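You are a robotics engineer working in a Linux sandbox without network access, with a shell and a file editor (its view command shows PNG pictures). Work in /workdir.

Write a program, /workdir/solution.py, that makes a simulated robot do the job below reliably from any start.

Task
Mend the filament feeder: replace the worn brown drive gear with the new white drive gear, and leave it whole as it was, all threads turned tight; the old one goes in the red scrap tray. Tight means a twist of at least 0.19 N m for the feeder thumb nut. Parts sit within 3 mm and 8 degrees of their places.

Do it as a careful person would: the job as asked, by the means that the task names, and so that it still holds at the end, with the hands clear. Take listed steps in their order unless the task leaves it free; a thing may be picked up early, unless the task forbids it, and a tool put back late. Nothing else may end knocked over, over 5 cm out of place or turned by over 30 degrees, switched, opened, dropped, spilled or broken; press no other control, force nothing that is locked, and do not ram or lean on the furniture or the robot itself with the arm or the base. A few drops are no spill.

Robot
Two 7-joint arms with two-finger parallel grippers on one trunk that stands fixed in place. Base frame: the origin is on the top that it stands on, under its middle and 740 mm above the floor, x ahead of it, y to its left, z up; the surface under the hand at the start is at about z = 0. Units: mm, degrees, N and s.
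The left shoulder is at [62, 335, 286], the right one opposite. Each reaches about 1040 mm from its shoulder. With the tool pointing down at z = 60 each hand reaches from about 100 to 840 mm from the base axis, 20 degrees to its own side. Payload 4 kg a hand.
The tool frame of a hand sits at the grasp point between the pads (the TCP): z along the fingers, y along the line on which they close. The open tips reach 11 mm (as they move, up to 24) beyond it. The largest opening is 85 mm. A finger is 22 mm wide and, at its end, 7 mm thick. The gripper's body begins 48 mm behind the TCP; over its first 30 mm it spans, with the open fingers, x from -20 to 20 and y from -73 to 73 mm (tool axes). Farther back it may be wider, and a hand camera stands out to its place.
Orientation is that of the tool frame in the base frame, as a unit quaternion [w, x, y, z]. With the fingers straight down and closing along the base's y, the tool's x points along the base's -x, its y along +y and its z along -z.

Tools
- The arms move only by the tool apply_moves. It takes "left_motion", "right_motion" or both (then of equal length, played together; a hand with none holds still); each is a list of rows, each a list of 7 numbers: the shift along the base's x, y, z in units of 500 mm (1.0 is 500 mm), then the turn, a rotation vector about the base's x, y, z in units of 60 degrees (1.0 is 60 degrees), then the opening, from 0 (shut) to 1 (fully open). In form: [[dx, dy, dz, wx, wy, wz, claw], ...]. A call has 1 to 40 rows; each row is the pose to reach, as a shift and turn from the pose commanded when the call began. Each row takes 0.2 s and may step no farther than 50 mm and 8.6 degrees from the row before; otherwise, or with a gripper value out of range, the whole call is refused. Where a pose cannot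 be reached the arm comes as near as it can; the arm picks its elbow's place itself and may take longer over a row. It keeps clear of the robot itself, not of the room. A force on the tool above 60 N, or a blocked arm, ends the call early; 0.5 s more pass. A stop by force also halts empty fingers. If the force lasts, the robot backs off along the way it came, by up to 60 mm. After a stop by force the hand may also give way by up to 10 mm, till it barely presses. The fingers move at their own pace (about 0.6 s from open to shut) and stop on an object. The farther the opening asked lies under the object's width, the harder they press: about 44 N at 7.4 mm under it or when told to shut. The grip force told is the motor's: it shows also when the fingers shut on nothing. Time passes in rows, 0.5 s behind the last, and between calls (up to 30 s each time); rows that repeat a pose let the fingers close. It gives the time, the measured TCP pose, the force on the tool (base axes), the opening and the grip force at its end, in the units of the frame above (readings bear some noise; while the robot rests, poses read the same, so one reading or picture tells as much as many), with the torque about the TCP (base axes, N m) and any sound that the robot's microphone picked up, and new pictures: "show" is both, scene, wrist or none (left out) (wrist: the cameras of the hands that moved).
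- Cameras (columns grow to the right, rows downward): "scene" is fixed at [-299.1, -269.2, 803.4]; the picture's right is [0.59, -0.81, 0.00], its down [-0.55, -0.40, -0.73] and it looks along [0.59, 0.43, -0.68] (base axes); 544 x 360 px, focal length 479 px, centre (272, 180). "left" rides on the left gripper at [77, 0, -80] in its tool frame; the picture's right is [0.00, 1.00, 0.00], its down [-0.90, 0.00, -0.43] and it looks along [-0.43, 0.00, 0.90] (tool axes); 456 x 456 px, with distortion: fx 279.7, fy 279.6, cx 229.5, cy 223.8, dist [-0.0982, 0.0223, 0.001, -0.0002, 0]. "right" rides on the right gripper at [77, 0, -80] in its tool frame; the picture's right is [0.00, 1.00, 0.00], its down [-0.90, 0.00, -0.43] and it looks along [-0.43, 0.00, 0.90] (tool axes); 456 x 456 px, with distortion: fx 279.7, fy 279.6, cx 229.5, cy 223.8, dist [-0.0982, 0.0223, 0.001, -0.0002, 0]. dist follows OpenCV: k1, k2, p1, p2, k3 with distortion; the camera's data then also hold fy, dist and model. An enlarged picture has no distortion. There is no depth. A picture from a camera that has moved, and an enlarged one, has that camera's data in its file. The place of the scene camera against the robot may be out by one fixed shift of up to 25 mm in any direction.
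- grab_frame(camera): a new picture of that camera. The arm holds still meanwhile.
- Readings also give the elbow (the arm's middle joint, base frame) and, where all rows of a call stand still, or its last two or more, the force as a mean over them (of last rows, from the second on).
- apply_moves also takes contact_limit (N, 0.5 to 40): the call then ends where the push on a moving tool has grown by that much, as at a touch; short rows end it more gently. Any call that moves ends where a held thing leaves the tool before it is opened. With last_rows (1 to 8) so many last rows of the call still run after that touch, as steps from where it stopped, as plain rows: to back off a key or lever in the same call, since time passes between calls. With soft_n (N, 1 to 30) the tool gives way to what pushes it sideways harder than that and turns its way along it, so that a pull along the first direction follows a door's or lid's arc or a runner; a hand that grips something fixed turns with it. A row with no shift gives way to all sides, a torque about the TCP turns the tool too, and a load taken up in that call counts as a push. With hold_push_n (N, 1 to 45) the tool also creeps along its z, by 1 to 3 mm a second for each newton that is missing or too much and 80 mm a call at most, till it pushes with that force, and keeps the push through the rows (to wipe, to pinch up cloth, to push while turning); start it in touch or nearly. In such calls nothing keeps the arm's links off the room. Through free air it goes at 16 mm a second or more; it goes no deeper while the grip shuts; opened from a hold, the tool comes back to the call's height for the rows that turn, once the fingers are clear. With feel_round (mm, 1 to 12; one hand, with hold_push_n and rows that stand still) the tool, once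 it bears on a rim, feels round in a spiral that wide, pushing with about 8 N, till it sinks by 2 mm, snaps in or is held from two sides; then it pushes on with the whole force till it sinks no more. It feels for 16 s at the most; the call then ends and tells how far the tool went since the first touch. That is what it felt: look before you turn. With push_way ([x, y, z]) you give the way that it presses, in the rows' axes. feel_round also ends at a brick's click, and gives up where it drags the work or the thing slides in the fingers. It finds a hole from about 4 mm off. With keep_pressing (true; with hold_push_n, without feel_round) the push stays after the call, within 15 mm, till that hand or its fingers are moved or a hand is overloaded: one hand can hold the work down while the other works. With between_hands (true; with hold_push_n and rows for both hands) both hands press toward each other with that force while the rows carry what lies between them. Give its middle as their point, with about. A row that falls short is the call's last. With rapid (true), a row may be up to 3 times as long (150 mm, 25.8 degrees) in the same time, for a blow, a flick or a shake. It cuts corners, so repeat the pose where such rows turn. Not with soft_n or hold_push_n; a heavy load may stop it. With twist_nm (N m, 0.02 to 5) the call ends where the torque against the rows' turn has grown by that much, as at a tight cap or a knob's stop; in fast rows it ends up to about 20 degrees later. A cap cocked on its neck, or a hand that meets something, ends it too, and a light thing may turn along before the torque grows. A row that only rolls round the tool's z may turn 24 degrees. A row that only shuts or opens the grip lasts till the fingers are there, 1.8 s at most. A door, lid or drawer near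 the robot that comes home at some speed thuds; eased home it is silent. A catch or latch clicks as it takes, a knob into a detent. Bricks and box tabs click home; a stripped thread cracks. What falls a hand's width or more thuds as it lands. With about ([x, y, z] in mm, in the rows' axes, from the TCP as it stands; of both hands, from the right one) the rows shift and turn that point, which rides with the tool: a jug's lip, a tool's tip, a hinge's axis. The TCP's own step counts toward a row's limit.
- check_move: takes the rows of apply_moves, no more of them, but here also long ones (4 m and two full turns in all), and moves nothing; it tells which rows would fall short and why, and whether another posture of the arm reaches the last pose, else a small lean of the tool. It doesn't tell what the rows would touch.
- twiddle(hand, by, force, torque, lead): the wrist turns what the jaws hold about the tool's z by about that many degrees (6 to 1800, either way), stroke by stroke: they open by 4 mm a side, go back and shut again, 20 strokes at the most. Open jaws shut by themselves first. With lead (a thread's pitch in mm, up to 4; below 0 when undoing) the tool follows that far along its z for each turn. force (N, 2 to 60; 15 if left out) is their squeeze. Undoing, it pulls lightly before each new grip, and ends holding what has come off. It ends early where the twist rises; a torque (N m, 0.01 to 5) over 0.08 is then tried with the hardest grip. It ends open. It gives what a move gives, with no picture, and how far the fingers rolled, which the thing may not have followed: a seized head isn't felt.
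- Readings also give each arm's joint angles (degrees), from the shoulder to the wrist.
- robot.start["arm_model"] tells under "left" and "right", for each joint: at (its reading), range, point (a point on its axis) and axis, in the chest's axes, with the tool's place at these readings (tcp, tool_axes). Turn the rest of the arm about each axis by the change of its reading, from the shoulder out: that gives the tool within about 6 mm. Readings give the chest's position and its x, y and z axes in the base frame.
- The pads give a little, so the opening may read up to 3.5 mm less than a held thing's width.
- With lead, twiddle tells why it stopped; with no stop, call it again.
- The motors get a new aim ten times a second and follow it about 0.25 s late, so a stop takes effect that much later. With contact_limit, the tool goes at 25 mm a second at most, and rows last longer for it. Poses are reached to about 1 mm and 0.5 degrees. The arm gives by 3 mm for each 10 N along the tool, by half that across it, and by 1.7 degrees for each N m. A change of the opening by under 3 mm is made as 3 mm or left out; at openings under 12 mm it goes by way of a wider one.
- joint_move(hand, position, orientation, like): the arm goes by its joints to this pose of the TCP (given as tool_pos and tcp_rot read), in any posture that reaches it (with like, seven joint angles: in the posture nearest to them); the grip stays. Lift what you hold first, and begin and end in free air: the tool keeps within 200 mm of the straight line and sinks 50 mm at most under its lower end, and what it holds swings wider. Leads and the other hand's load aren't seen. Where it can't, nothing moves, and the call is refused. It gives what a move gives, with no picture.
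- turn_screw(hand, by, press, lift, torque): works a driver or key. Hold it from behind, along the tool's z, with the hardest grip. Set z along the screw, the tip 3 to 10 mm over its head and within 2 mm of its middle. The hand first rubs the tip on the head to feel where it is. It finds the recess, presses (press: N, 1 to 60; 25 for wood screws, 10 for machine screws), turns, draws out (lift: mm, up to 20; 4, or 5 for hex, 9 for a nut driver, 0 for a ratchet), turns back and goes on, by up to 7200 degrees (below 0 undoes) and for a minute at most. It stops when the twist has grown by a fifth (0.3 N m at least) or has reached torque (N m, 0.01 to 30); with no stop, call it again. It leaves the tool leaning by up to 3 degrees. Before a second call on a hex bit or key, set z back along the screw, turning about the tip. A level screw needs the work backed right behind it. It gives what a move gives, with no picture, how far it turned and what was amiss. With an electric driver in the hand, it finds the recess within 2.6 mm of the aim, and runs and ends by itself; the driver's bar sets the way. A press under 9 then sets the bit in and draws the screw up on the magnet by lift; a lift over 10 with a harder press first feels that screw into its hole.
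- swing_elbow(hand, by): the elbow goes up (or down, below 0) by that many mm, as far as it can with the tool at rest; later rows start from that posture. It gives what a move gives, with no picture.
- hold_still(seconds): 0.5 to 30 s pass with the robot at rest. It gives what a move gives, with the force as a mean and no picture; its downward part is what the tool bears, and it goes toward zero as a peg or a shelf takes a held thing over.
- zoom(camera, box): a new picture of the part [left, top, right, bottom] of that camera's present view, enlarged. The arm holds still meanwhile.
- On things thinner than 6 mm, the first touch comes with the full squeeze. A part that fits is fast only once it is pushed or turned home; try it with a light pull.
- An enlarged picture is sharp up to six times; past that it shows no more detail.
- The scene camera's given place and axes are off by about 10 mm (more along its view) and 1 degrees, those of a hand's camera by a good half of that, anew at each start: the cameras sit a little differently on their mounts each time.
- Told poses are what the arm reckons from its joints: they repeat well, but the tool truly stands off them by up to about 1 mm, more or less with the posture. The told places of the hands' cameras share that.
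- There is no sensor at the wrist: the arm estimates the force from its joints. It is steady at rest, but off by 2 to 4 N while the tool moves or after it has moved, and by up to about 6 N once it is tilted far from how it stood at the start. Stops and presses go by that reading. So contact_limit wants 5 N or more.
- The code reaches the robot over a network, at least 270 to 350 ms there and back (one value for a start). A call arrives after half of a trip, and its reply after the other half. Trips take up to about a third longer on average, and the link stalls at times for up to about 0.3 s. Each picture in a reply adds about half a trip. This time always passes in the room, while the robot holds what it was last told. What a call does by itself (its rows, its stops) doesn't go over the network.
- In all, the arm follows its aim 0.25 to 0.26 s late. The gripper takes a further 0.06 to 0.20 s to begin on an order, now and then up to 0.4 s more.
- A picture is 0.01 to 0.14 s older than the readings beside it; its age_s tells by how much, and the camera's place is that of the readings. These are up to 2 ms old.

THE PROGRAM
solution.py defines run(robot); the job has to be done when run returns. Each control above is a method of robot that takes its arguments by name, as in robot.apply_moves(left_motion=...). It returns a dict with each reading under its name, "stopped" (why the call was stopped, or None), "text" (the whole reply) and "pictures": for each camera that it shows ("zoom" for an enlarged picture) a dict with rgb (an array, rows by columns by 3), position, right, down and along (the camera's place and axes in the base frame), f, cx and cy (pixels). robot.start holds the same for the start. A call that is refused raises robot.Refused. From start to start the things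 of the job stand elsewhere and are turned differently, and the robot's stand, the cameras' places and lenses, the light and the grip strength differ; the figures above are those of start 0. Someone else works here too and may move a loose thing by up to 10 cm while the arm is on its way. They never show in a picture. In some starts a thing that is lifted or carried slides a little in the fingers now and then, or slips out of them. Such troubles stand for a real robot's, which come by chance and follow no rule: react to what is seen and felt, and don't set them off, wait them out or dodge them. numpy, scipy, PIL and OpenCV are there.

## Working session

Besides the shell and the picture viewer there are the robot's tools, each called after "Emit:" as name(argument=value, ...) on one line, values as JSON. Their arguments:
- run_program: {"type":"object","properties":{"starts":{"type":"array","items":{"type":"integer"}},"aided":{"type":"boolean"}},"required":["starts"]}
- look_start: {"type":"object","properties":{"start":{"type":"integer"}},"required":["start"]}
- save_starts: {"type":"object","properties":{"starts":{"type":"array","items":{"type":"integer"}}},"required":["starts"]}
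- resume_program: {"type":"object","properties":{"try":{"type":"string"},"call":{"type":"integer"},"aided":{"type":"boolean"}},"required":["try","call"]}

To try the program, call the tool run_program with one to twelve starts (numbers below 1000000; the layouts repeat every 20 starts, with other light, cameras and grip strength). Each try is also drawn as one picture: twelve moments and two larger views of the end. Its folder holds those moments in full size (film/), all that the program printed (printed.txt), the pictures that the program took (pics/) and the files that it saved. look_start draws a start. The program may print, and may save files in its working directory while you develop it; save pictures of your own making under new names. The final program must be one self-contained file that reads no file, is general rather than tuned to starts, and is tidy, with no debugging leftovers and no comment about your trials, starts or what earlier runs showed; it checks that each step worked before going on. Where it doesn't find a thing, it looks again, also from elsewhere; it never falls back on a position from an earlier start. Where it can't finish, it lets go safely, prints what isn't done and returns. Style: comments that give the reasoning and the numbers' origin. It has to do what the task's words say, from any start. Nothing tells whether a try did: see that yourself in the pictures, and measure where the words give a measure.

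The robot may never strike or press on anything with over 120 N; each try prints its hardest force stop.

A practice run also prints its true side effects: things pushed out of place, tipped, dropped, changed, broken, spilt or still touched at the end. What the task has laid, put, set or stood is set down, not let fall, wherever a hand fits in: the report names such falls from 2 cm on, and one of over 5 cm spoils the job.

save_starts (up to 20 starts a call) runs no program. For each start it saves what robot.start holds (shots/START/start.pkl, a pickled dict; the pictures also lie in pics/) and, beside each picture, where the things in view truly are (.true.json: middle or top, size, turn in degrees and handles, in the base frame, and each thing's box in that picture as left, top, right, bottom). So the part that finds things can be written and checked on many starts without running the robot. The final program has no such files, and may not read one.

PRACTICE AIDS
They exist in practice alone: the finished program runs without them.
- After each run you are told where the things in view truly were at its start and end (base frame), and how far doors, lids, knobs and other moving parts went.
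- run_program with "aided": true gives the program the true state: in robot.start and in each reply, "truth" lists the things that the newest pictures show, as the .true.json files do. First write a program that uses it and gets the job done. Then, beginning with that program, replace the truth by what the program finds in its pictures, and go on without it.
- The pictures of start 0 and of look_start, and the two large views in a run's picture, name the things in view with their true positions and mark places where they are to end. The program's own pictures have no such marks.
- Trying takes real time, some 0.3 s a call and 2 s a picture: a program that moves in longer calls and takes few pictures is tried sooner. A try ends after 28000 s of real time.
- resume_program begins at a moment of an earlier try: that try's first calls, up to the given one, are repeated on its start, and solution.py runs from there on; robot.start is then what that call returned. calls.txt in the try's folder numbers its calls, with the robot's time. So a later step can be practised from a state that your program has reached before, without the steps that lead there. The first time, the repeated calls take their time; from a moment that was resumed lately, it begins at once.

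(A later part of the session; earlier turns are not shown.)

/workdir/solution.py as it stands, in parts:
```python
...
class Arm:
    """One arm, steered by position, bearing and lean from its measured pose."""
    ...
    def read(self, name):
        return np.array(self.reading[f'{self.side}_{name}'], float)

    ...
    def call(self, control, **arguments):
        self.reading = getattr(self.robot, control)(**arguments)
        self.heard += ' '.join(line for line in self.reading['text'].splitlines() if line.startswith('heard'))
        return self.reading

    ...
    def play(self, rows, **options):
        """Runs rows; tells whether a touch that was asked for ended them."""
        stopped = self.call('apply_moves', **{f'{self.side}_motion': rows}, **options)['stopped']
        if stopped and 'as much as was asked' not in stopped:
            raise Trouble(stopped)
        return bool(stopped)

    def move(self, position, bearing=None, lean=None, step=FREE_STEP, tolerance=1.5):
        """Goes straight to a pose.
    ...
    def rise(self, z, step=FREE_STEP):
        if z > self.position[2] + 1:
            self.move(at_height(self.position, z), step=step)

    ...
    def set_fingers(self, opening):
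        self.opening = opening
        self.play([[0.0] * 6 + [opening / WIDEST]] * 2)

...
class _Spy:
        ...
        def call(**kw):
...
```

```bash
cd /workdir; cat src/h_job.py
```

```text
# ---------------------------------------------------------------------------
# The job
# ---------------------------------------------------------------------------

PITCH = 1.0  # of the M6 studs
# The twist reading scatters by 0.1 N m and a nut keeps some 0.03 N m less than the
# wrist felt, so 0.45 N m is safely over the 0.19 asked for; the thread bears 0.65.
SNUG, TIGHT = 0.3, 0.45


class Job(Workplace):

    def __init__(self, robot):
        super().__init__(robot)
        self.wheel = Part('feed wheel', WHEEL, 'yellow', 20, entry=98, rest=85, seat=84, width=32, tips=6)
        self.nuts = [Part(f'thumb nut {end}', NUT, 'black', station, entry=86, rest=85, seat=79, width=24.5, tips=4)
                     for end, station in (('by the wheel', 72), ('by the gear', -72))]
        self.cover = Part('gear cover', COVER, 'orange', 0, entry=98, rest=74, seat=74, width=40, tips=1.5)
        self.bearing = Part('thrust bearing', BEARING, 'dark red', -20, entry=78, rest=77, seat=66, width=22, tips=1.5)
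        self.old_gear, self.new_gear = (
            Part(f'{colour} drive gear', GEAR, colour, -20, entry=78, rest=34, seat=34, width=19, tips=24)
            for colour in ('brown', 'white'))
        self.tray = Thing('scrap tray', TRAY, 'red')
        self.things = [self.wheel, *self.nuts, self.cover, self.bearing, self.old_gear, self.new_gear, self.tray]

    def steps(self):
        """The leaflet's order: strip the feeder from the top down, and build it up again."""
        kept = [self.wheel, *self.nuts, self.cover, self.bearing]
        return ([('find the feeder, the new gear and the tray', self.get_ready, ())]
                + [(f'take off the {part.name}', self.take_off, (part,)) for part in kept]
                + [('put the old gear in the tray', self.scrap, ())]
                + [(f'fit the {part.name}', self.put_on, (part,)) for part in [self.new_gear, *reversed(kept)]])

    def get_ready(self):
        # The idle hand waits high up and out to its side.
        self.other_arm.rise(400)
        self.other_arm.move(at_height(self.other_arm.foot + [270, 230, 0], 400))
        views = self.find_feeder()
        for part in (self.wheel, *self.nuts, self.cover, self.bearing, self.old_gear):
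            part.position, part.rotation = self.on_feeder(part.station, part.seat), turn('z', self.feeder_heading)
            part.mounted = True
        for thing in (self.new_gear, self.tray):
            if not self.search(thing, views):
                self.locate(thing)

    # ----- Holding -----

    def grip_poses(self, part):
        """Ways to grip a part, the best first. A small lean reaches closer to the arm's own foot."""
        angle = heading(part.rotation[:, 0])
        # In steps of 30 degrees from the feeder's heading the wheel's flutes always come back the same way.
        bearings = [angle, angle + 180] if part.shape.boxes else self.bearings()
        for lean in (0, 8, 16):
            tips = part.position + (part.tips + 11 * math.sin(math.radians(lean))) * UP
            for bearing in bearings:
                yield tips - finger_reach(part.width) * posture(bearing, lean)[:, 2], bearing, lean

    def reach_round(self, part):
        """Brings the open fingers round a part."""
        goal = self.travel(self.grip_poses(part), part.width + 20, without=part, above=part.shape.height - part.tips + 6)
        self.lower(goal[0], f'the fingers met something before they were round the {part.name}')

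    def lower(self, position, complaint):
        """Feels the way down to where nothing should be touched. A lone touch may be the reading's noise."""
        if self.arm.feel(position) and self.arm.feel(position) and self.arm.position[2] > position[2] + 1.5:
            raise Trouble(complaint)

    def take_hold(self, part):
        """Notes that the shut fingers hold the part, and how."""
        if abs(self.arm.width - part.width) > 3.5:
            raise Trouble(f'the fingers did not get the {part.name}')
        self.held = part
        self.hold_position = (part.position - self.arm.position) @ self.arm.rotation
        self.hold_rotation = self.arm.rotation.T @ part.rotation
        # The fingers have centred it between them.
        self.hold_position[1] -= (self.hold_position + self.hold_rotation @ part.shape.middle)[1]

    def held_pose(self):
        return self.arm.position + self.arm.rotation @ self.hold_position, self.arm.rotation @ self.hold_rotation

    def measure_hold(self):
        """Looks how the part sits in the fingers now, since it may have slid."""
        part, axes = self.held, self.arm.rotation
        if self.arm.width < part.width - 5:
            raise Trouble(f'the {part.name} is no longer in the fingers')
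        position, rotation = self.held_pose()
        points = part.shape.bulk() @ rotation.T + position
        view = self.camera.close(points, 8)
        # Between flat pads a part slides along them and swings about the line on which they close.
        spread, match = [2, 0.5, 2, 0.5, 4, 0.5 if part.shape.boxes else 10], 0.0
        for swings, reach in (([0], 1.5), (around(30, 5), 8)):
            rotations = [from_vector(swing * axes[:, 1]) @ rotation @ turn('z', spin)
                         for swing in sorted(swings, key=abs) for spin in part.shape.spins()]
            shifts = lattice(around(reach, 0.3), around(0.3, 0.3), around(reach, reach / 2)) @ axes.T
            fitted = fit_pose(part.shape, [view], *best_pose(part.shape, view, position, rotations, shifts)[1:],
                              spread, axes)
            if fitted[0] > match + 0.02:
                match, best = fitted[0], fitted[1:]
            if match > part.shape.in_hand:
                break
        if match > 0.6 * part.shape.in_hand:
            self.hold_position, self.hold_rotation = (best[0] - self.arm.position) @ axes, axes.T @ best[1]
        return match > 0.6 * part.shape.in_hand

    @property
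    def hold_lean(self):
        """The lean of the hand at which the held part is upright."""
        return math.degrees(math.atan2(-self.hold_rotation[0, 2], -self.hold_rotation[2, 2]))

    def carrying_pose(self, foot, bearing):
        """The hand's pose that has the held part upright with its foot here."""
        # A lean within the measure's own error is left out.
        lean = self.hold_lean if abs(self.hold_lean) > 1.2 else 0.0
        return foot - posture(bearing, lean) @ self.hold_position, bearing, lean

    def bearing_for(self, angle):
        """The hand's bearing at which the held part has this heading."""
        return angle - heading((posture(0, self.hold_lean) @ self.hold_rotation)[:, 0])

    def let_go(self):
        part = self.held
        position, rotation = self.held_pose()
        part.position, part.rotation, self.held = position, turn('z', heading(rotation[:, 0])), None
        self.arm.set_fingers(part.width + 18)

    def pick_up(self, part):
        """Grips a part and lifts it clear of its shaft, its stud or the table."""
        self.reach_round(part)
        if part.mounted and part.shape is NUT:
            self.unscrew(part)
        else:
            self.arm.set_fingers(0)
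            self.take_hold(part)
        # The wheel and the bearing are push fits; a slow straight pull draws them off.
        clear = part.entry + 6 if part.mounted else part.position[2] + 10
        self.arm.rise(self.arm.position[2] + clear - self.held_pose()[0][2], SLOW_STEP)
        part.mounted = False
        if not self.measure_hold():
            raise Trouble(f'the {part.name} does not sit in the fingers as it should')

    def set_down(self, foot, bearings):
        """Stands the held part on a level surface."""
        _, bearing, _ = self.travel([self.carrying_pose(foot, bearing) for bearing in bearings], above=20)
        self.measure_hold()
        self.arm.move(*self.carrying_pose(foot + 8 * UP, bearing), step=10)
        self.lower(self.carrying_pose(foot + 2.5 * UP, bearing)[0], f'the place for the {self.held.name} is taken')
        if not self.arm.feel(self.carrying_pose(foot - 5 * UP, bearing)[0], step=2):
            raise Trouble(f'the {self.held.name} found nothing to stand on')
        part = self.held
        self.let_go()
        part.position[2] = foot[2]

    def free_place(self, part):
        """The nearest place on the table with room for the part and the open fingers, and their bearing."""
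        occupied = self.heights(0, part) > 0
        room = ndimage.distance_transform_edt(~occupied) * BENCH.step
        loose, cells = self.heights(14, part), BENCH.cells[::5, ::5].reshape(-1, 3)
        reach = np.linalg.norm(cells[:, :2] - self.arm.foot[:2], axis=1)
        # The upright hand gets down to the table from 240 mm off the arm's foot outward; the
        # camera's look needs 77 mm more. The table's back edge lies just behind the robot.
        cells = cells[(room[BENCH.index(cells)] > 46) & (reach > 300) & (reach < 660) & (cells[:, 0] > 90)]
        cells = cells[np.argsort(np.linalg.norm(cells[:, :2] - self.arm.position[:2], axis=1))]
        points, bulk = hand_points(part.width + 20), part.shape.bulk()
        for turns in ((0,), (0, -30, 30, -60, 60, -90, -120)):
            for foot in cells:
                for bearing in self.feeder_heading + np.array(turns):
                    # An oblong part lies along the hand's bearing.
                    covered = BENCH.index(bulk @ turn('z', bearing).T + foot)
                    if (room[covered].min() > 20 and self.arm.unwound(bearing, foot) is not None
                            and self.headroom(loose, points, (foot + (part.tips + 24) * UP, bearing, 0)) > 0):
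                        return foot, bearing
        raise Trouble(f'there is no room to put the {part.name} down')

    def put_aside(self):
        foot, bearing = self.free_place(self.held)
        self.set_down(foot, self.bearings(bearing)[:1 if self.held.shape.boxes else None])

    # ----- Taking apart -----

    def unscrew(self, nut):
        """Turns a nut off its stud, about six turns, and ends holding it."""
        for _ in range(10):
            if 'still held' in self.arm.twiddle(by=-1800, force=15, lead=-PITCH):
                # The hand has followed the nut up, so it sits as it was gripped.
                nut.position = self.arm.position - (nut.tips + finger_reach(nut.width)) * UP
                self.take_hold(nut)
                return
            self.follow_nut(nut)
        raise Trouble(f'the {nut.name} does not come off')

    def follow_nut(self, nut):
        """Sees how far a nut has gone and sets the open fingers round it again, as they may have slipped."""
        self.arm.set_fingers(nut.width + 20)
        if not self.see_mounted(nut, approach=False):
            raise Trouble(f'the {nut.name} is not on its stud')
        self.arm.move(nut.position + (nut.tips + finger_reach(nut.width)) * UP, lean=0, step=SLOW_STEP, tolerance=0.7)

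    def take_off(self, part):
        self.locate(part)
        if part.mounted:
            self.pick_up(part)
            self.put_aside()

    def scrap(self):
        gear = self.old_gear
        self.locate(gear)
        self.pick_up(gear)
        self.locate(self.tray)
        self.set_down(at_height(self.tray.position, TRAY_FLOOR), self.bearings())
        self.locate(gear)
        if gap(gear.position, self.tray.position) > 25:
            raise Trouble('the old gear is not in the tray')

    # ----- Putting together -----

    def slide_on(self, part):
        """Lowers the held part onto its shaft or stud until a light push takes it no farther."""
        if part.shape.boxes:
            bearings = [self.bearing_for(self.feeder_heading + turned) for turned in (0, 180)]
        else:
            bearings = self.bearings()
        rest = self.on_feeder(part.station, part.rest)
        _, bearing, _ = self.travel([self.carrying_pose(rest, bearing) for bearing in bearings],
                                    above=part.entry - part.rest + 12)
        # Up to 10 degrees the hand makes up for a slide; a nut has to turn about the tool's own axis.
        if not self.measure_hold() or abs(self.hold_lean) > 20 or part.shape is NUT and (
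                abs(self.hold_lean) > 3 or abs(self.hold_position[0]) > 1.5):
            raise Trouble(f'the {part.name} has slid too far in the fingers')
        # The shafts' chamfers take up about 1 mm. If it sits on a shaft's end all the same, it is
        # tried a little to each side; if it stops lower down, on teeth or studs, a little turned.
        asides = [radius * turn('z', angle)[:, 0] for radius in (1.0, 2.0) for angle in range(0, 360, 60)]
        turns = [0.6, -0.6, 1.2, -1.2] if part.shape.boxes else [4, -4, 8, -8]
        aside, turned, foot = np.zeros(3), 0.0, part.entry
        while True:
            self.arm.move(*self.carrying_pose(at_height(rest, foot + 2.5) + aside, bearing + turned),
                          step=SLOW_STEP, tolerance=0.4)
            for _ in range(2):
                self.arm.feel(self.carrying_pose(rest + aside - 4 * UP, bearing)[0])
                foot = self.held_pose()[0][2]
                if foot < part.rest + 1.5:
                    part.mounted = True
                    return
            if foot < part.entry - 3 and turns:
                turned = turns.pop(0)
            elif asides and foot >= part.entry - 3:
                aside = asides.pop(0)
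            else:
                raise Trouble(f'the {part.name} does not go on')

    def press(self, part, force):
        """Presses on a part's top with the tips of the nearly shut fingers; they straddle the gear's shaft."""
        top = part.position + (part.shape.height + finger_reach(0)) * UP
        self.travel([(top + UP, bearing, 0.0) for bearing in self.bearings()], 11, without=part, above=10)
        self.arm.feel(top - 2 * UP)
        self.arm.push(force, 2.4)
        self.arm.rise(top[2] + 12, 10)

    def is_home(self, part):
        """The picture gives a part's height to about 0.7 mm."""
        if not self.see_mounted(part):
            raise Trouble(f'the {part.name} is not on the feeder')
        return part.position[2] < part.seat + 1.5

    def press_home(self, part):
        """Push fits take 5 to 45 N. The wheel tells with a snap that it is home."""
        for force in (25, 45, 45):
            self.press(part, force)
            if self.is_home(part) and (part is not self.wheel or 'snap' in self.arm.heard or force == 45):
                return
        raise Trouble(f'the {part.name} does not go home')

    def screw_on(self, nut):
        """Runs a nut down until the twist rises with the nut on the cover, then tightens it."""
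        for _ in range(7):
            turns = np.clip((nut.position[2] - nut.seat) / PITCH + 0.7, 1, 5)
            stop = self.arm.twiddle(by=360 * turns, force=15, lead=PITCH, torque=SNUG)
            self.follow_nut(nut)
            if 'rose' in stop and nut.position[2] < nut.seat + 1.5:
                # A rise to this twist, or fingers that slip under their hardest grip, both mean tight.
                self.arm.twiddle(by=90, force=15, lead=PITCH, torque=TIGHT)
                self.arm.set_fingers(nut.width + 20)
                return
        raise Trouble(f'the {nut.name} does not tighten')

    def put_on(self, part):
        self.locate(part)
        self.arm.heard = ''
        if not part.mounted:
            self.pick_up(part)
            self.slide_on(part)
            if part is self.bearing:
                # Far enough onto its shaft to stay there; a harder push would slide it in the fingers.
                self.arm.feel(self.arm.position - 8 * UP, limit=18, step=1.5)
            if part.shape is NUT:
                part.position, self.held = self.held_pose()[0], None
            else:
                self.let_go()
        elif part.shape is NUT:
            self.reach_round(part)
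        if part.shape is NUT:
            self.screw_on(part)
        elif part in (self.bearing, self.wheel):
            self.is_home(part)
            self.press_home(part)
        if not self.is_home(part):
            raise Trouble(f'the {part.name} is not down on its seat')

    # ----- When a step goes wrong -----

    def free_hand(self):
        """Gets the hand empty and clear, setting down what it still holds."""
        part = self.held
        if part and self.arm.width < part.width - 5:
            part.position = at_height(self.held_pose()[0], 0)
            part.dropped, self.held = True, None
            part.mounted = gap(part.position, self.on_feeder(part.station, 0)) < 10
        elif part and part.mounted:
            self.let_go()
        elif part:
            self.arm.rise(self.arm.position[2] + 20, SLOW_STEP)
            self.put_aside()
        elif self.arm.opening < self.arm.width - 3:
            self.arm.set_fingers(min(self.arm.width + 15, WIDEST))
        self.arm.rise(self.arm.position[2] + 30, 10)

    def carry_out(self, step, arguments):
        """Each step starts with a look, so after trouble it can simply be begun again."""
        for _ in range(6):
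            try:
                return step(*arguments)
            except Trouble as trouble:
                reason = trouble
                self.free_hand()
        raise reason

    def withdraw(self):
        self.arm.rise(300)


def run(robot):
    job = Job(robot)
    steps = job.steps()
    for done, (_, step, arguments) in enumerate(steps):
        try:
            job.carry_out(step, arguments)
        except (Trouble, robot.Refused) as trouble:
            print(f'Stopped: {trouble}. Not done: ' + '; '.join(name for name, _, _ in steps[done:]) + '.')
            break
    else:
        print('The feeder is mended and the old gear is in the scrap tray.')
    job.withdraw()
```

```bash
cd /workdir; cat dev/lib.py; ls runs | tail -8; grep -n -A45 "take_off thrust" runs/016_start8/log.txt | grep -v "= travel" | head -60 | cut -c1-260
```

```text
import pickle, glob, os, json
for f in sorted(glob.glob('/workdir/src/*.py')):
    exec(compile(open(f).read(), f, 'exec'))
from PIL import Image
def ortho(v, c, z, half, res, img=None):
    hx, hy = (half, half) if np.isscalar(half) else half
    xs = np.arange(-hx, hx + 1e-6, 1 / res); ys = np.arange(-hy, hy + 1e-6, 1 / res)
    X, Yy = np.meshgrid(xs + c[0], ys + c[1], indexing='ij')
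    P = np.stack([X, Yy, np.full_like(X, z)], -1)
    return sample(v.rgb if img is None else img, v.project(P))
def draw(v, edges, k=2, col=(0, 255, 0), im=None):
    if im is None: im = cv2.resize(v.rgb, None, fx=k, fy=k, interpolation=cv2.INTER_CUBIC)
    for p in v.project(edges.points):
        x, y = (p + 0.5) * k - 0.5
        if abs(x) < 1e4 and abs(y) < 1e4: cv2.circle(im, (int(round(x * 16)), int(round(y * 16))), 12, col, -1, cv2.LINE_AA, 4)
    return im
def save(ims, cols, path='/workdir/pics/a.png'):
    h = max(i.shape[0] for i in ims); w = max(i.shape[1] for i in ims)
    m = np.zeros((h * ((len(ims) + cols - 1) // cols), w * cols, 3), np.uint8)
    for k, i in enumerate(ims):
        if i.ndim == 2: i = np.dstack([i] * 3)
        m[h * (k // cols):h * (k // cols) + i.shape[0], w * (k % cols):w * (k % cols) + i.shape[1]] = i
    Image.fromarray(m).save(path)
def loadpic(path):
    p = json.load(open(path.replace('.png', '.json'))); p['rgb'] = np.array(Image.open(path).convert('RGB')); return p
def truthof(d, name): return [t for t in d['truth'].values() if name in t['name'] and 'centre' in t][0]
014_start3
014_start6
014_start7
014_start9
015_start0
016_start0
016_start12
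016_start8
80:  595.3 c149 take_off thrust bearing
81-  595.3 c149   locate thrust bearing
83-  600.1 c153     = accept True thrust bearing m0.73 mid [234.44, 80.65, 70.48] R(h90.0 t0.0) TRUE [([235.0, 80.0, 70.0], -90.0, 0)]
84-  600.1 c153   pick_up thrust bearing
86-  607.0 c157     = take_hold hold [-0.12, -0.01, 25.91] w 22.0 F 40
87-  608.9 c158     apply_moves {} [233.5, 81.0, 109.5] w 0.0 F [1.4, -0.1, 0.4] T [0.01, 0.1, 0.0] ['stopped in row 5 (right hand): the held thing left the tool; the commanded pose is now the measured one']
88-  608.9 c158     TROUBLE stopped in row 5 (right hand): the held thing left the tool; the commanded pose is now the measured one
89-  608.9 c158 free_hand
90:  610.3 c159 take_off thrust bearing
91-  610.3 c159   locate thrust bearing
93-  611.9 c162     = accept True thrust bearing m0.74 mid [234.44, 80.65, 71.04] R(h89.9 t0.0) TRUE [([235.0, 80.0, 70.0], -91.0, 2)]
94-  611.9 c162   pick_up thrust bearing
96-  617.5 c166     = take_hold hold [-0.02, -0.01, 25.75] w 22.0 F 40
97-  619.3 c167     apply_moves {} [234.4, 81.0, 110.4] w 0.0 F [0.9, -1.6, 0.3] T [0.33, 0.12, -0.11] ['stopped in row 5 (right hand): the held thing left the tool; the commanded pose is now the measured one']
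98-  619.3 c167     TROUBLE stopped in row 5 (right hand): the held thing left the tool; the commanded pose is now the measured one
99-  619.3 c167 free_hand
100:  620.7 c168 take_off thrust bearing
101-  620.7 c168   locate thrust bearing
103-  622.7 c171     = accept True thrust bearing m0.75 mid [234.44, 80.65, 70.99] R(h89.6 t0.0) TRUE [([235.0, 80.0, 70.0], -92.0, 3)]
104-  622.7 c171   pick_up thrust bearing
106-  628.6 c175     = take_hold hold [0.32, -0.02, 25.8] w 22.0 F 40
107-  630.6 c176     apply_moves {} [233.7, 80.6, 110.5] w 0.0 F [-0.2, -1.4, 1.7] T [0.2, -0.04, -0.02] ['stopped in row 5 (right hand): the held thing left the tool; the commanded pose is now the measured one']
108-  630.6 c176     TROUBLE stopped in row 5 (right hand): the held thing left the tool; the commanded pose is now the measured one
109-  630.6 c176 free_hand
110:  632.0 c177 take_off thrust bearing
111-  632.0 c177   locate thrust bearing
113-  634.0 c180     = accept True thrust bearing m0.74 mid [234.44, 80.65, 71.03] R(h89.9 t0.0) TRUE [([235.0, 80.0, 70.0], -94.0, 4)]
114-  634.0 c180   pick_up thrust bearing
116-  639.8 c184     = take_hold hold [-0.29, -0.0, 25.97] w 22.0 F 40
117-  641.8 c185     apply_moves {} [233.5, 80.2, 109.6] w 0.0 F [0.2, -2.2, 2.6] T [0.3, 0.01, -0.04] ['stopped in row 5 (right hand): the held thing left the tool; the commanded pose is now the measured one']
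118-  641.8 c185     TROUBLE stopped in row 5 (right hand): the held thing left the tool; the commanded pose is now the measured one
119-  641.8 c185 free_hand
120:  643.2 c186 take_off thrust bearing
121-  643.2 c186   locate thrust bearing
123-  645.2 c189     = accept True thrust bearing m0.75 mid [234.44, 80.65, 71.69] R(h89.9 t0.0) TRUE [([235.0, 80.0, 71.0], -97.0, 1)]
124-  645.2 c189   pick_up thrust bearing
126-  651.2 c193     = take_hold hold [0.82, -0.01, 25.41] w 21.6 F 39
127-  654.9 c196     apply_moves {} [233.4, 81.0, 119.1] w 0.0 F [0.8, -0.8, 2.5] T [0.11, 0.1, 0.05] ['stopped in row 1 (right hand): the held thing left the tool; the commanded pose is now the measured one']
128-  654.9 c196     TROUBLE stopped in row 1 (right hand): the held thing left the tool; the commanded pose is now the measured one
129-  654.9 c196 free_hand
130:  656.4 c197 take_off thrust bearing
131-  656.4 c197   locate thrust bearing
133-  658.4 c200     = accept True thrust bearing m0.74 mid [234.44, 80.65, 72.76] R(h90.4 t0.0) TRUE [([235.0, 80.0, 71.0], -99.0, 5)]
134-  658.4 c200   pick_up thrust bearing
136-  664.4 c204     = take_hold hold [0.02, -0.01, 25.64] w 21.6 F 40
137-  666.8 c206     apply_moves {} [234.4, 80.5, 109.6] w 0.0 F [-0.1, -2.0, 1.5] T [0.3, -0.02, 0.07] ['stopped in row 1 (right hand): the held thing left the tool; the commanded pose is now the measured one']
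138-  666.8 c206     TROUBLE stopped in row 1 (right hand): the held thing left the tool; the commanded pose is now the measured one
139-  666.8 c206 free_hand
140-  670.0 c208 end
```

```bash
cd /workdir; grep -n -A30 "take_off thrust" runs/016_start0/log.txt | grep -v "= travel" | head -20 | cut -c1-260; grep -n -A40 "put_on thrust" runs/016_start0/log.txt | grep -v "= travel" | head -40 | cut -c1-260
```

```text
82:  598.8 c152 take_off thrust bearing
83-  598.8 c152   locate thrust bearing
85-  606.5 c158     = accept True thrust bearing m0.70 mid [184.32, 179.53, 69.69] R(h90.0 t0.0) TRUE [([185.0, 180.0, 70.0], -90.0, 0)]
86-  606.5 c158   pick_up thrust bearing
88-  611.7 c162     = take_hold hold [0.87, -0.02, 26.31] w 21.6 F 44
89-  614.2 c164     = measure_hold True [0.66] hold [2.99, -0.77, 23.71] lean 0.3 w 21.6 mid [181.52, 180.84, 89.09] TRUE [([184.0, 180.0, 86.0], -90.0, 0)]
90-  614.2 c164   set_down [310.0, 280.0, 0.0] .
92-  620.3 c169     = measure_hold True [0.62] hold [4.03, -1.48, 25.21] lean -0.2 w 21.6 mid [308.98, 279.69, 22.71] TRUE [([311.0, 280.0, 21.0], -59.0, 0)]
93-  624.9 c172     apply_moves {'contact_limit': 6.5} [314.1, 281.6, 26.6] w 21.6 F [0.5, -2.4, -0.1] T [0.33, 0.08, 0.02] touch
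94-  626.3 c173 scrap
95-  626.3 c173   locate brown drive gear
97-  631.2 c177     = accept True brown drive gear m0.44 mid [184.32, 179.53, 50.17] R(h90.5 t0.0) TRUE [([185.0, 180.0, 50.0], -90.0, 0)]
98-  631.2 c177   pick_up brown drive gear
100-  637.5 c181     = take_hold hold [0.03, -0.02, 47.83] w 18.9 F 44
101-  641.0 c183     = measure_hold True [0.37] hold [-0.18, -0.8, 48.88] lean -0.4 w 18.9 mid [183.4, 179.18, 99.32] TRUE [([184.0, 180.0, 100.0], -89.0, 0)]
102-  641.0 c183   locate scrap tray
104-  646.9 c187     = accept True scrap tray m0.65 mid [299.43, -200.64, 14.0] R(h-90.0 t0.0) TRUE [([300.0, -200.0, 14.0], -90.0, 0)]
105-  646.9 c187   set_down [299.43, -200.64, 4.0] .
107-  650.5 c191     = measure_hold True [0.41] hold [-0.59, -0.5, 48.17] lean -0.6 w 18.9 mid [299.69, -200.48, 40.83] TRUE [([300.0, -200.0, 41.0], -89.0, 0)]
108-  655.0 c194     apply_moves {'contact_limit': 6.5} [299.1, -199.5, 52.3] w 18.9 F [-0.7, -0.9, 1.1] T [0.06, 0.0, 0.18] touch
129:  693.0 c225 put_on thrust bearing
130-  693.0 c225   locate thrust bearing
132-  695.6 c228     = accept True thrust bearing m0.83 mid [312.71, 281.21, 3.5] R(h111.1 t0.0) TRUE [([314.0, 281.0, 4.0], -60.0, 0)]
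133-  695.6 c228   pick_up thrust bearing
135-  704.1 c233     = take_hold hold [0.7, 0.01, 26.0] w 21.6 F 44
136-  705.5 c235     = measure_hold True [0.48, 0.64] hold [0.43, -0.48, 25.58] lean -0.9 w 21.6 mid [312.71, 279.81, 13.82] TRUE [([314.0, 280.0, 13.0], -60.0, 0)]
137-  705.5 c235   slide_on thrust bearing
139-  711.3 c239     = measure_hold True [0.64] hold [2.08, -0.12, 22.9] lean 0.1 w 21.6 mid [184.89, 180.59, 96.09] TRUE [([186.0, 178.0, 93.0], -150.0, 0)]
140-  716.7 c243     apply_moves {'contact_limit': 6.5} [184.7, 178.0, 104.5] w 21.6 F [0.2, 1.0, 1.6] T [0.17, 0.17, 0.06] touch
141-  718.2 c244     apply_moves {'contact_limit': 6.5} [184.7, 178.1, 104.3] w 21.6 F [0.5, 1.0, 0.2] T [0.37, 0.2, 0.02] touch
142-  723.0 c248     apply_moves {'contact_limit': 6.5} [184.9, 179.7, 102.8] w 21.6 F [0.4, -0.4, 0.0] T [0.39, 0.34, 0.13] touch
143-  724.5 c249     apply_moves {'contact_limit': 6.5} [184.9, 179.4, 102.8] w 21.6 F [0.7, -0.2, 0.4] T [0.42, 0.41, 0.11] touch
144-  729.3 c253     apply_moves {'contact_limit': 6.5} [184.8, 179.8, 102.4] w 21.6 F [0.8, -0.8, -0.2] T [0.21, 0.15, 0.12] touch
145-  730.9 c254     apply_moves {'contact_limit': 6.5} [185.3, 179.6, 101.6] w 21.6 F [1.5, -0.4, -0.7] T [0.2, 0.25, 0.1] touch
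146-  735.6 c258     apply_moves {'contact_limit': 6.5} [184.4, 179.6, 102.8] w 21.6 F [0.7, -2.5, -0.4] T [0.28, -0.07, 0.2] touch
147-  737.1 c259     apply_moves {'contact_limit': 6.5} [184.6, 179.7, 102.9] w 21.6 F [1.8, -0.7, -0.4] T [0.32, -0.09, 0.2] touch
148-  741.9 c263     apply_moves {'contact_limit': 6.5} [183.3, 177.2, 104.5] w 21.6 F [0.1, -2.4, -1.1] T [0.35, 0.01, 0.08] touch
149-  743.2 c264     apply_moves {'contact_limit': 6.5} [183.2, 177.5, 104.5] w 21.6 F [0.4, -1.9, -1.1] T [0.33, 0.09, 0.06] touch
150-  745.7 c266     apply_moves {'contact_limit': 6.5} [184.0, 176.7, 104.4] w 21.6 F [-0.9, -1.4, -0.8] T [0.22, -0.06, 0.12] touch
151-  747.1 c267     apply_moves {'contact_limit': 6.5} [184.2, 176.5, 104.4] w 21.6 F [-0.9, -1.7, -0.6] T [0.24, -0.08, 0.08] touch
152-  751.8 c271     apply_moves {'contact_limit': 6.5} [185.3, 176.5, 104.2] w 21.6 F [1.0, -1.9, 0.6] T [0.14, 0.31, 0.1] touch
153-  753.1 c272     apply_moves {'contact_limit': 6.5} [185.0, 177.2, 104.4] w 21.6 F [0.9, -1.6, -0.1] T [0.14, 0.34, 0.11] touch
154-  755.6 c274     apply_moves {'contact_limit': 6.5} [186.6, 177.9, 104.3] w 21.6 F [0.5, -2.0, -0.1] T [0.15, 0.21, 0.04] touch
155-  756.9 c275     apply_moves {'contact_limit': 6.5} [186.6, 177.8, 104.3] w 21.6 F [0.3, -2.6, -0.2] T [0.2, 0.19, 0.05] touch
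156-  761.6 c279     apply_moves {'contact_limit': 6.5} [184.9, 179.5, 102.6] w 21.6 F [1.4, -1.5, 0.0] T [0.09, 0.35, 0.05] touch
157-  763.0 c280     apply_moves {'contact_limit': 6.5} [185.2, 179.9, 101.6] w 21.6 F [1.3, -0.4, -1.7] T [0.14, 0.34, 0.08] touch
158-  767.7 c284     apply_moves {'contact_limit': 6.5} [184.7, 179.9, 100.9] w 21.6 F [2.0, 0.3, 0.2] T [0.18, 0.12, 0.11] touch
159-  767.7 c284   = slide_on foot [184.67, 182.07, 78.01]
161-  774.5 c290   = accept True thrust bearing m0.73 mid [184.32, 179.53, 78.27] R(h12.5 t0.0) TRUE [([185.0, 180.0, 78.0], -149.0, 4)]
162-  774.5 c290   press thrust bearing 25
164-  782.1 c294     apply_moves {'hold_push_n': 25} [184.3, 180.1, 97.0] w 11.6 F [-2.0, -10.6, 25.3] T [-0.07, -0.09, 0.16] touch
166-  786.7 c299   = accept True thrust bearing m0.65 mid [184.32, 179.53, 69.89] R(h12.5 t0.0) TRUE [([185.0, 180.0, 70.0], -149.0, 0)]
168-  788.5 c302   = accept True thrust bearing m0.65 mid [184.32, 179.53, 69.27] R(h12.5 t0.0) TRUE [([185.0, 180.0, 70.0], -149.0, 0)]
169-  788.5 c302 put_on gear cover
```

```bash
cd /workdir; grep -n "calibrate\|= accept" runs/016_start8/log.txt | head -5 | cut -c1-220; sed -n 150,160p runs/016_start8/calls.txt | cut -c1-200; cat dev/e13.py; cat dev/base.py | head -70
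```

```text
12:   55.5 c044   = calibrate True mount [-0.71, -0.35, 4.25, 0.26, -0.64, -0.46] feeder [234.43, 100.65, 0.0] 90.03
15:   59.5 c047     = accept True white drive gear m0.57 mid [134.76, -168.29, 16.0] R(h7.4 t0.0) TRUE [([135.0, -169.0, 16.0], -161.0, 0)]
18:   63.5 c050     = accept True scrap tray m0.63 mid [349.44, -299.87, 14.0] R(h-90.0 t0.0) TRUE [([350.0, -300.0, 14.0], -90.0, 0)]
22:   68.5 c053     = accept True feed wheel m0.62 mid [234.42, 120.65, 93.23] R(h93.8 t0.0) TRUE [([235.0, 120.0, 94.0], -90.0, 0)]
35:   93.1 c072     = accept True thumb nut by the wheel m0.60 mid [234.4, 172.65, 86.3] R(h92.3 t0.0) TRUE [([235.0, 172.0, 86.0], -90.0, 0), ([235.0, 28.0, 86.0], -90.0, 0)]
150 595.7 s check_move
151 597.9 s apply_moves
152 600.1 s apply_moves
153 600.4 s zoom
154 601.0 s check_move
155 603.5 s apply_moves
156 605.4 s apply_moves
157 607.0 s apply_moves
158 608.9 s apply_moves
159 610.3 s apply_moves
160 610.7 s check_move
import pickle
def pose(b, lean=0): return rz(b - 180) @ ry(-lean) @ DOWN
def run(robot):
    R = Arm(robot, 'right'); R.g = 0.5
    R.go([185, 200, 200], pose(90)); R.sync()
    data = {'truth': {}, 'cal': []}
    for u, z, b in ((0, 260, 90), (60, 175, 85), (60, 175, 10), (0, 175, -75), (-60, 175, 10), (-60, 175, 100), (0, 260, -75)):
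        R.go([185, 200 + u, z], pose((b + yawof(R.R) + 180) / 2 if 0 else b), g=1)
        h = 165 if z < 200 else 120
        yc = 224 if z < 200 else 165
        r = robot.zoom(camera='right', box=[229 - h, yc - h, 229 + h, yc + h]); data['cal'].append(r['pictures']['zoom'])
        for t in r['truth']: data['truth'][t['name'] + str(t.get('centre'))] = t
    pickle.dump(data, open('data.pkl', 'wb'))
    R.go([185, 272, 150], pose(60), g=0.5); R.sync()
    R.go([185, 272, 106.5], pose(60), step=15)
    for tq in (0.35, 0.45, 0.6, 1.0, 2.0):
        r = robot.twiddle(hand='right', by=200, force=15, lead=1.0, torque=tq)
        R.last = r; R.sync(); R.say('tw %.2f' % tq); brief(r)
        print([t['yaw'] for t in robot.grab_frame(camera='right')['truth'] if 'nut' in t['name'] and t['centre'][2] > 50])
import math
import numpy as np
import cv2
from scipy.spatial.transform import Rotation as Rot

DOWN = np.array([[-1., 0, 0], [0, 1, 0], [0, 0, -1]])
def rz(a): return Rot.from_euler('z', a, degrees=True).as_matrix()
def ry(a): return Rot.from_euler('y', a, degrees=True).as_matrix()
def rx(a): return Rot.from_euler('x', a, degrees=True).as_matrix()
def q2m(q): return Rot.from_quat([q[1], q[2], q[3], q[0]]).as_matrix()
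def m2q(m):
    q = Rot.from_matrix(m).as_quat(); return [q[3], q[0], q[1], q[2]]

class Arm:
    def __init__(s, robot, side):
        s.r = robot; s.side = side
        s.last = robot.start
        s.p = np.array(robot.start[side + '_tool_pos'], float)
        s.R = q2m(robot.start[side + '_tcp_rot'])
        s.g = 1.0
    def pos(s): return np.array(s.last[s.side + '_tool_pos'], float)
    def rot(s): return q2m(s.last[s.side + '_tcp_rot'])
    def sync(s): s.p = s.pos(); s.R = s.rot()
    def rows(s, p, R, g, step=40, astep=8, hold=0):
        d = np.array(p, float) - s.p
        w = Rot.from_matrix(R @ s.R.T).as_rotvec(degrees=True)
        n = max(1, int(math.ceil(max(np.linalg.norm(d) / step, np.linalg.norm(w) / astep))))
        out = [list(d * k / n / 500) + list(w * k / n / 60) + [g] for k in range(1, n + 1)]
        return out + [out[-1]] * hold
    def go(s, p=None, R=None, g=None, step=40, astep=8, hold=0, **kw):
        p = s.p if p is None else np.array(p, float)
        R = s.R if R is None else R
        g = s.g if g is None else g
        rows = s.rows(p, R, g, step, astep, hold)
        rows = [[float(a) for a in r] for r in rows]
        s.last = s.r.apply_moves(**{s.side + '_motion': rows}, **kw)
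        s.p, s.R, s.g = p, R, g
        if s.last['stopped']:
            s.sync(); 'changed by as much' in s.last['stopped'] or print('STOP', s.last['stopped'])
        return s.last
    def say(s, tag=''):
        l = s.last; d = s.side
        print(tag, 't=%.1f' % l['clock'], l[d + '_tool_pos'], l[d + '_tcp_rot'], 'F', l[d + '_ft_force'], 'T', l[d + '_wrist_torque'], 'w', l[d + '_gripper_width'], l[d + '_grasp_force'], l[d + '_joint angles'])
def brief(r):
    keep = [l for l in r['text'].split('\n') if not l.startswith(('left_', 'right_', 'chest', 'clock'))]
    print('   |', ' / '.join(keep))
def tr(r, *names):
    for t in r.get('truth', []):
        if any(n in t['name'] for n in names): print('   T', t['name'], t.get('centre'), t.get('size'), t.get('yaw'), t.get('tilt'), t.get('foot_top_z'))
def yawof(R):
    return math.degrees(math.atan2(-R[1,0], -R[0,0]))
def Y(a): return rz(a) @ DOWN
CAM = np.array([77., 0, -80])
def look(A, target, dist, a, tilt, zoomw=None, g=1.0):
    """camera at side a (as yaw), leaning tilt degrees from vertical"""
    Rm = rz(a) @ ry(25.5 - tilt) @ DOWN
    al = Rm @ np.array([-0.43, 0, 0.903])
    p = np.array(target) - dist * al - Rm @ CAM
    A.go(p, Rm, g=g); A.say('look')
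    if zoomw: return A.r.zoom(camera=A.side, box=[228 - zoomw, 224 - zoomw, 228 + zoomw, 224 + zoomw])
```

```bash
cd /workdir; cat > dev/x1.py <<'EOF'
def tb(robot, key='bearing'):
    return [(t['centre'], t.get('tilt')) for t in robot.zoom(camera='right', box=[160,180,300,320])['truth'] if key in t['name'] and 'centre' in t]
def run(robot):
    A = Arm(robot, 'right'); A.opening = 42
    A.move([235, 80.5, 110], 90, 0)
    A.move([235, 80.5, 83], step=8)
    A.set_fingers(0)
    print(A.position, A.width, A.read('grasp_force'))
    for k in range(14):
        try:
            A.play([[0, 0, 1.5/500, 0, 0, 0, 0]] + [[0, 0, 1.5/500, 0, 0, 0, 0]] * 3)
        except Trouble as t:
            print(t); break
        print(k, A.position, A.width, A.read('grasp_force'), A.read('ft_force'), tb(robot) if k % 2 else '')
EOF
cat src/[a-f]*.py dev/x1.py > solution.py; python3 -m py_compile solution.py
```

```text
(no output)
```

Emit:
resume_program(try="016_start8", call=153, aided=true)

```text
start 8: the program ran to its end; ended at 634 s after 25 calls; force stops 0; side effects: fe bearing is still touched; picture: runs/017_start8/film.png
truly, at the start (base frame, mm): new white drive gear middle [135.0, -169.0, 16.0], turned -161.0 degrees; orange gear cover middle [235.0, 100.0, 80.0], turned -90.0 degrees; feeder thumb nut middle [235.0, 172.0, 86.0], turned -90.0 degrees; feeder thumb nut middle [235.0, 28.0, 86.0], turned -90.0 degrees; yellow feed wheel middle [235.0, 120.0, 94.0], turned -90.0 degrees; worn brown drive gear middle [235.0, 80.0, 50.0], turned -90.0 degrees; red scrap tray inside top [350.0, -300.0, 4.0], turned -90.0 degrees; leaflet middle [528.0, 18.0, 133.0], turned -104.0 degrees; gear peg middle [230.0, -100.0, 9.0], turned -90.0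 degrees; red scrap tray middle [350.0, -300.0, 14.0], turned -90.0 degrees
truly, at the end (base frame, mm): steel pinion middle [235.0, 120.0, 46.0], turned -72.0 degrees; new white drive gear middle [135.0, -169.0, 16.0], turned -161.0 degrees; thrust bearing middle [235.0, 79.0, 75.0], turned -90.0 degrees; orange gear cover middle [341.0, 130.0, 6.0], turned -90.0 degrees; yellow feed wheel middle [121.0, 130.0, 10.0], turned -90.0 degrees; worn brown drive gear middle [235.0, 80.0, 50.0], turned -90.0 degrees; gear peg middle [230.0, -100.0, 9.0], turned -90.0 degrees; leaflet middle [528.0, 18.0, 133.0], turned -104.0 degrees; red scrap tray middle [350.0, -300.0, 14.0], turned -90.0 degrees
[235.   80.7  83.6] 22.0 39.9
0 [235.   80.7  83.6] 22.0 40.0 [ 3.5 -1.  -1.1] 
1 [234.9  80.7  83.6] 22.0 39.6 [ 4.   0.3 -5.4] [([235.0, 80.0, 70.0], 0)]
2 [235.   80.7  83.6] 22.0 39.5 [ 2.7  0.5 -7.1] 
3 [235.   80.7  83.6] 22.0 39.3 [  4.8   2.1 -11.6] [([235.0, 80.0, 70.0], 0)]
4 [235.   80.7  83.7] 22.0 39.6 [  3.5   2.3 -13.6] 
5 [235.   80.7  83.7] 21.6 39.5 [  4.    3.7 -17.7] [([235.0, 80.0, 70.0], 0)]
6 [235.   80.7  83.7] 21.6 39.9 [  4.3   4.3 -19.8] 
7 [234.9  80.6  83.9] 22.0 40.1 [  4.6   5.1 -22.5] [([235.0, 79.0, 70.0], 0)]
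8 [235.1  80.2  84.5] 22.0 39.1 [  4.3   6.1 -25.3] 
9 [234.9  79.8  86.7] 22.0 39.8 [  5.    5.3 -25.5] [([235.0, 79.0, 70.0], 0)]
10 [235.   79.6  87.1] 22.0 39.8 [  5.5   4.6 -25.9] 
11 [235.   79.7  88.2] 22.0 40.0 [  5.6   4.5 -26.1] [([235.0, 79.0, 72.0], 0)]
12 [235.1  79.6  89.9] 22.0 39.9 [  5.3   4.  -25.2] 
13 [235.1  79.7  91.4] 22.0 39.9 [  5.    3.2 -25.3] [([235.0, 79.0, 75.0], 0)]
```

```bash
cd /workdir; cat > dev/x1.py <<'EOF'
def tb(robot):
    return [(t['name'][:8], t['centre'], t.get('tilt')) for t in robot.zoom(camera='right', box=[120,140,340,360])['truth'] if ('bearing' in t['name'] or 'brown' in t['name']) and 'centre' in t]
def run(robot):
    A = Arm(robot, 'right'); A.opening = 85
    A.move([235, 80.5, 110], 90, 0)
    A.move([235, 80.5, 62], step=8)
    A.set_fingers(0)
    print(A.position, A.width, A.read('grasp_force'), tb(robot))
    for k in range(10):
        try:
            A.play([[0, 0, 2/500, 0, 0, 0, 0]] * 4)
        except Trouble as t:
            print(t); break
        print(k, A.position, A.width, A.read('grasp_force'), A.read('ft_force'), tb(robot) if k % 2 or k > 6 else '')
    A.move([235, 80.5, 63], step=3)
    print(A.position, tb(robot))
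    A.set_fingers(85); A.rise(130); print(tb(robot))
EOF
cat src/[a-f]*.py dev/x1.py > solution.py; python3 -m py_compile solution.py
```

```text
(no output)
```

Emit:
resume_program(try="016_start8", call=153, aided=true)

```text
start 8: the program ran to its end; ended at 639 s after 29 calls; force stops 0; side effects: none; picture: runs/018_start8/film.png
truly, at the start (base frame, mm): new white drive gear middle [135.0, -169.0, 16.0], turned -161.0 degrees; orange gear cover middle [235.0, 100.0, 80.0], turned -90.0 degrees; feeder thumb nut middle [235.0, 172.0, 86.0], turned -90.0 degrees; feeder thumb nut middle [235.0, 28.0, 86.0], turned -90.0 degrees; yellow feed wheel middle [235.0, 120.0, 94.0], turned -90.0 degrees; worn brown drive gear middle [235.0, 80.0, 50.0], turned -90.0 degrees; red scrap tray inside top [350.0, -300.0, 4.0], turned -90.0 degrees; leaflet middle [528.0, 18.0, 133.0], turned -104.0 degrees; gear peg middle [230.0, -100.0, 9.0], turned -90.0 degrees; red scrap tray middle [350.0, -300.0, 14.0], turned -90.0 degrees
truly, at the end (base frame, mm): steel pinion middle [235.0, 120.0, 46.0], turned -72.0 degrees; new white drive gear middle [135.0, -169.0, 16.0], turned -161.0 degrees; thrust bearing middle [235.0, 80.0, 81.0], turned -90.0 degrees; orange gear cover middle [341.0, 130.0, 6.0], turned -90.0 degrees; feeder thumb nut middle [311.0, -51.0, 7.0], turned 119.0 degrees; yellow feed wheel middle [121.0, 130.0, 10.0], turned -90.0 degrees; worn brown drive gear middle [235.0, 80.0, 50.0], turned -90.0 degrees; red scrap tray inside top [350.0, -300.0, 4.0], turned -90.0 degrees; gear peg middle [230.0, -100.0, 9.0], turned -90.0 degrees; leaflet middle [528.0, 18.0, 133.0], turned -104.0 degrees; red scrap tray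 middle [350.0, -300.0, 14.0], turned -90.0 degrees
[234.9  80.3  62.7] 66.4 40.2 [('thrust b', [235.0, 80.0, 70.0], 0), ('worn bro', [235.0, 80.0, 50.0], 0)]
0 [235.1  79.9  62.9] 66.0 39.6 [ 4.9 -1.3  2.7] 
1 [234.8  79.6  64.5] 63.2 39.5 [ 1.7 -4.5  0.9] [('thrust b', [235.0, 80.0, 70.0], 0), ('worn bro', [235.0, 80.0, 50.0], 0)]
2 [234.8  79.6  64.5] 63.2 39.4 [ 1.7 -1.3 -5.7] 
3 [234.8  79.6  64.6] 63.2 38.8 [  2.5  -4.  -11. ] [('thrust b', [235.0, 80.0, 70.0], 0), ('worn bro', [235.0, 80.0, 50.0], 0)]
4 [234.8  79.6  64.6] 63.2 39.6 [  3.2  -3.4 -15.3] 
5 [234.8  79.6  64.6] 63.2 39.3 [  3.9  -2.  -19.6] [('thrust b', [235.0, 80.0, 70.0], 0), ('worn bro', [235.0, 80.0, 50.0], 0)]
6 [234.7  79.7  65.6] 63.2 39.1 [  3.3  -0.3 -23.8] 
7 [234.7  79.7  67.7] 63.2 39.3 [  2.9  -1.2 -23.3] [('thrust b', [235.0, 80.0, 73.0], 0), ('worn bro', [235.0, 80.0, 53.0], 0)]
8 [234.6  80.1  69.9] 63.2 39.3 [  2.8  -0.9 -23.9] [('thrust b', [235.0, 80.0, 75.0], 0), ('worn bro', [235.0, 80.0, 56.0], 0)]
9 [235.1  80.   83.3] 63.2 39.9 [ 0.5 -6.2 -0.9] [('thrust b', [235.0, 80.0, 89.0], 0), ('worn bro', [235.0, 80.0, 69.0], 0)]
[235.2  80.2  64.5] [('thrust b', [235.0, 80.0, 81.0], 0), ('worn bro', [235.0, 80.0, 50.0], 0)]
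[('thrust b', [235.0, 80.0, 81.0], 0), ('worn bro', [235.0, 80.0, 50.0], 0)]
```

```bash
cd /workdir; tail -2 runs/018_start8/calls.txt; cat > dev/x1.py <<'EOF'
def tb(robot):
    return [(t['name'][:8], t['centre'], t.get('tilt')) for t in robot.zoom(camera='right', box=[120,140,340,360])['truth'] if ('bearing' in t['name'] or 'brown' in t['name']) and 'centre' in t]
def brief(r):
    return ' / '.join(l for l in r['text'].split('\n') if not l.startswith(('left_', 'right_', 'chest', 'clock')))[:400]
def run(robot):
    A = Arm(robot, 'right'); A.opening = 85
    A.move([235, 80, 62], 90, 0, step=8); A.set_fingers(0)
    for k in range(8):
        try: A.play([[0, 0, -3/500, 0, 0, 0, 0]] * 3)
        except Trouble as t: print(t); break
        print(A.position, A.width, A.read('ft_force'))
    A.move(A.position + [0,0,0.5]); A.set_fingers(85); A.rise(125)
    A.opening = 42
    A.move([235, 80, 103], step=8); A.set_fingers(0); print(A.position, tb(robot))
    for off in ((2, 0), (0, -2.5), (-1, 1)):
        A.rise(112, 4)
        A.move([235 + off[0], 80 + off[1], 106], step=4, tolerance=0.4)
        t0 = A.reading['clock']
        r = A.call('apply_moves', right_motion=[[0.0] * 7] * 5, hold_push_n=10, feel_round=4)
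        print(off, r['clock'] - t0, A.position, A.read('ft_force'), tb(robot), brief(r))
EOF
cat src/[a-f]*.py dev/x1.py > solution.py; python3 -m py_compile solution.py
```

```text
181 638.2 s apply_moves
182 638.5 s zoom
```

Emit:
resume_program(try="018_start8", call=182, aided=true)

```text
start 8: the program ran to its end; ended at 737 s after 37 calls; force stops 0; side effects: fe bearing is still touched; picture: runs/019_start8/film.png
truly, at the start (base frame, mm): new white drive gear middle [135.0, -169.0, 16.0], turned -161.0 degrees; orange gear cover middle [235.0, 100.0, 80.0], turned -90.0 degrees; feeder thumb nut middle [235.0, 172.0, 86.0], turned -90.0 degrees; feeder thumb nut middle [235.0, 28.0, 86.0], turned -90.0 degrees; yellow feed wheel middle [235.0, 120.0, 94.0], turned -90.0 degrees; worn brown drive gear middle [235.0, 80.0, 50.0], turned -90.0 degrees; red scrap tray inside top [350.0, -300.0, 4.0], turned -90.0 degrees; leaflet middle [528.0, 18.0, 133.0], turned -104.0 degrees; gear peg middle [230.0, -100.0, 9.0], turned -90.0 degrees; red scrap tray middle [350.0, -300.0, 14.0], turned -90.0 degrees
truly, at the end (base frame, mm): steel pinion middle [235.0, 120.0, 46.0], turned -71.0 degrees; new white drive gear middle [135.0, -169.0, 16.0], turned -161.0 degrees; thrust bearing middle [235.0, 79.0, 79.0], turned -97.0 degrees; orange gear cover middle [341.0, 130.0, 6.0], turned -90.0 degrees; feeder thumb nut middle [270.0, 261.0, 7.0], turned -93.0 degrees; yellow feed wheel middle [121.0, 130.0, 10.0], turned -90.0 degrees; worn brown drive gear middle [235.0, 80.0, 50.0], turned -93.0 degrees; red scrap tray inside top [350.0, -300.0, 4.0], turned -90.0 degrees; gear peg middle [230.0, -100.0, 9.0], turned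 -90.0 degrees; leaflet middle [528.0, 18.0, 133.0], turned -104.0 degrees; red scrap tray middle [350.0, -300.0, 14.0], turned -90.0 degrees
[235.   80.   64.4] 63.2 [-2.6 -4.4 13.5]
[235.   80.1  64.4] 63.2 [ 1.2 -6.4 18.7]
[235.   80.2  64.4] 63.2 [-0.1 -6.9 23.9]
[235.1  80.6  64.6] 63.2 [-0.9 -7.  29.2]
[235.2  81.7  64. ] 63.2 [-8.2 -8.4 41.3]
[235.1  82.4  64.2] 63.6 [-3.1 -9.1 43. ]
[235.1  82.4  64.2] 63.6 [ -4.8 -10.4  50.6]
[235.1  82.5  64.1] 63.6 [ -4.8 -11.4  56.3]
[235.2  80.  102.8] [('thrust b', [235.0, 80.0, 81.0], 0), ('worn bro', [235.0, 80.0, 50.0], 0)]
(2, 0) 17.5 [234.9  79.4 100.9] [7.8 7.  7.3] [('thrust b', [235.0, 79.0, 79.0], 4), ('worn bro', [235.0, 80.0, 50.0], 0)] right joints allow a turn about the tool's z of: [240.0, -210.0] / the right tool went since the first touch: [-2.1, -1.2, -3.6]
(0, -2.5) 17.700000000000045 [234.9  78.  101.9] [-9.5 -3.8 11.8] [('thrust b', [235.0, 79.0, 78.0], 9), ('worn bro', [235.0, 80.0, 50.0], 0)] right joints allow a turn about the tool's z of: [240.0, -210.0] / the right tool went since the first touch: [0.4, 0.3, -1.7]
(-1, 1) 17.0 [235.   77.1 102.1] [ 2.2 13.   5.4] [('thrust b', [235.0, 79.0, 79.0], 7), ('worn bro', [235.0, 80.0, 50.0], 0)] right joints allow a turn about the tool's z of: [250.0, -210.0] / the right tool went since the first touch: [1.1, -4.3, -4.9]
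```

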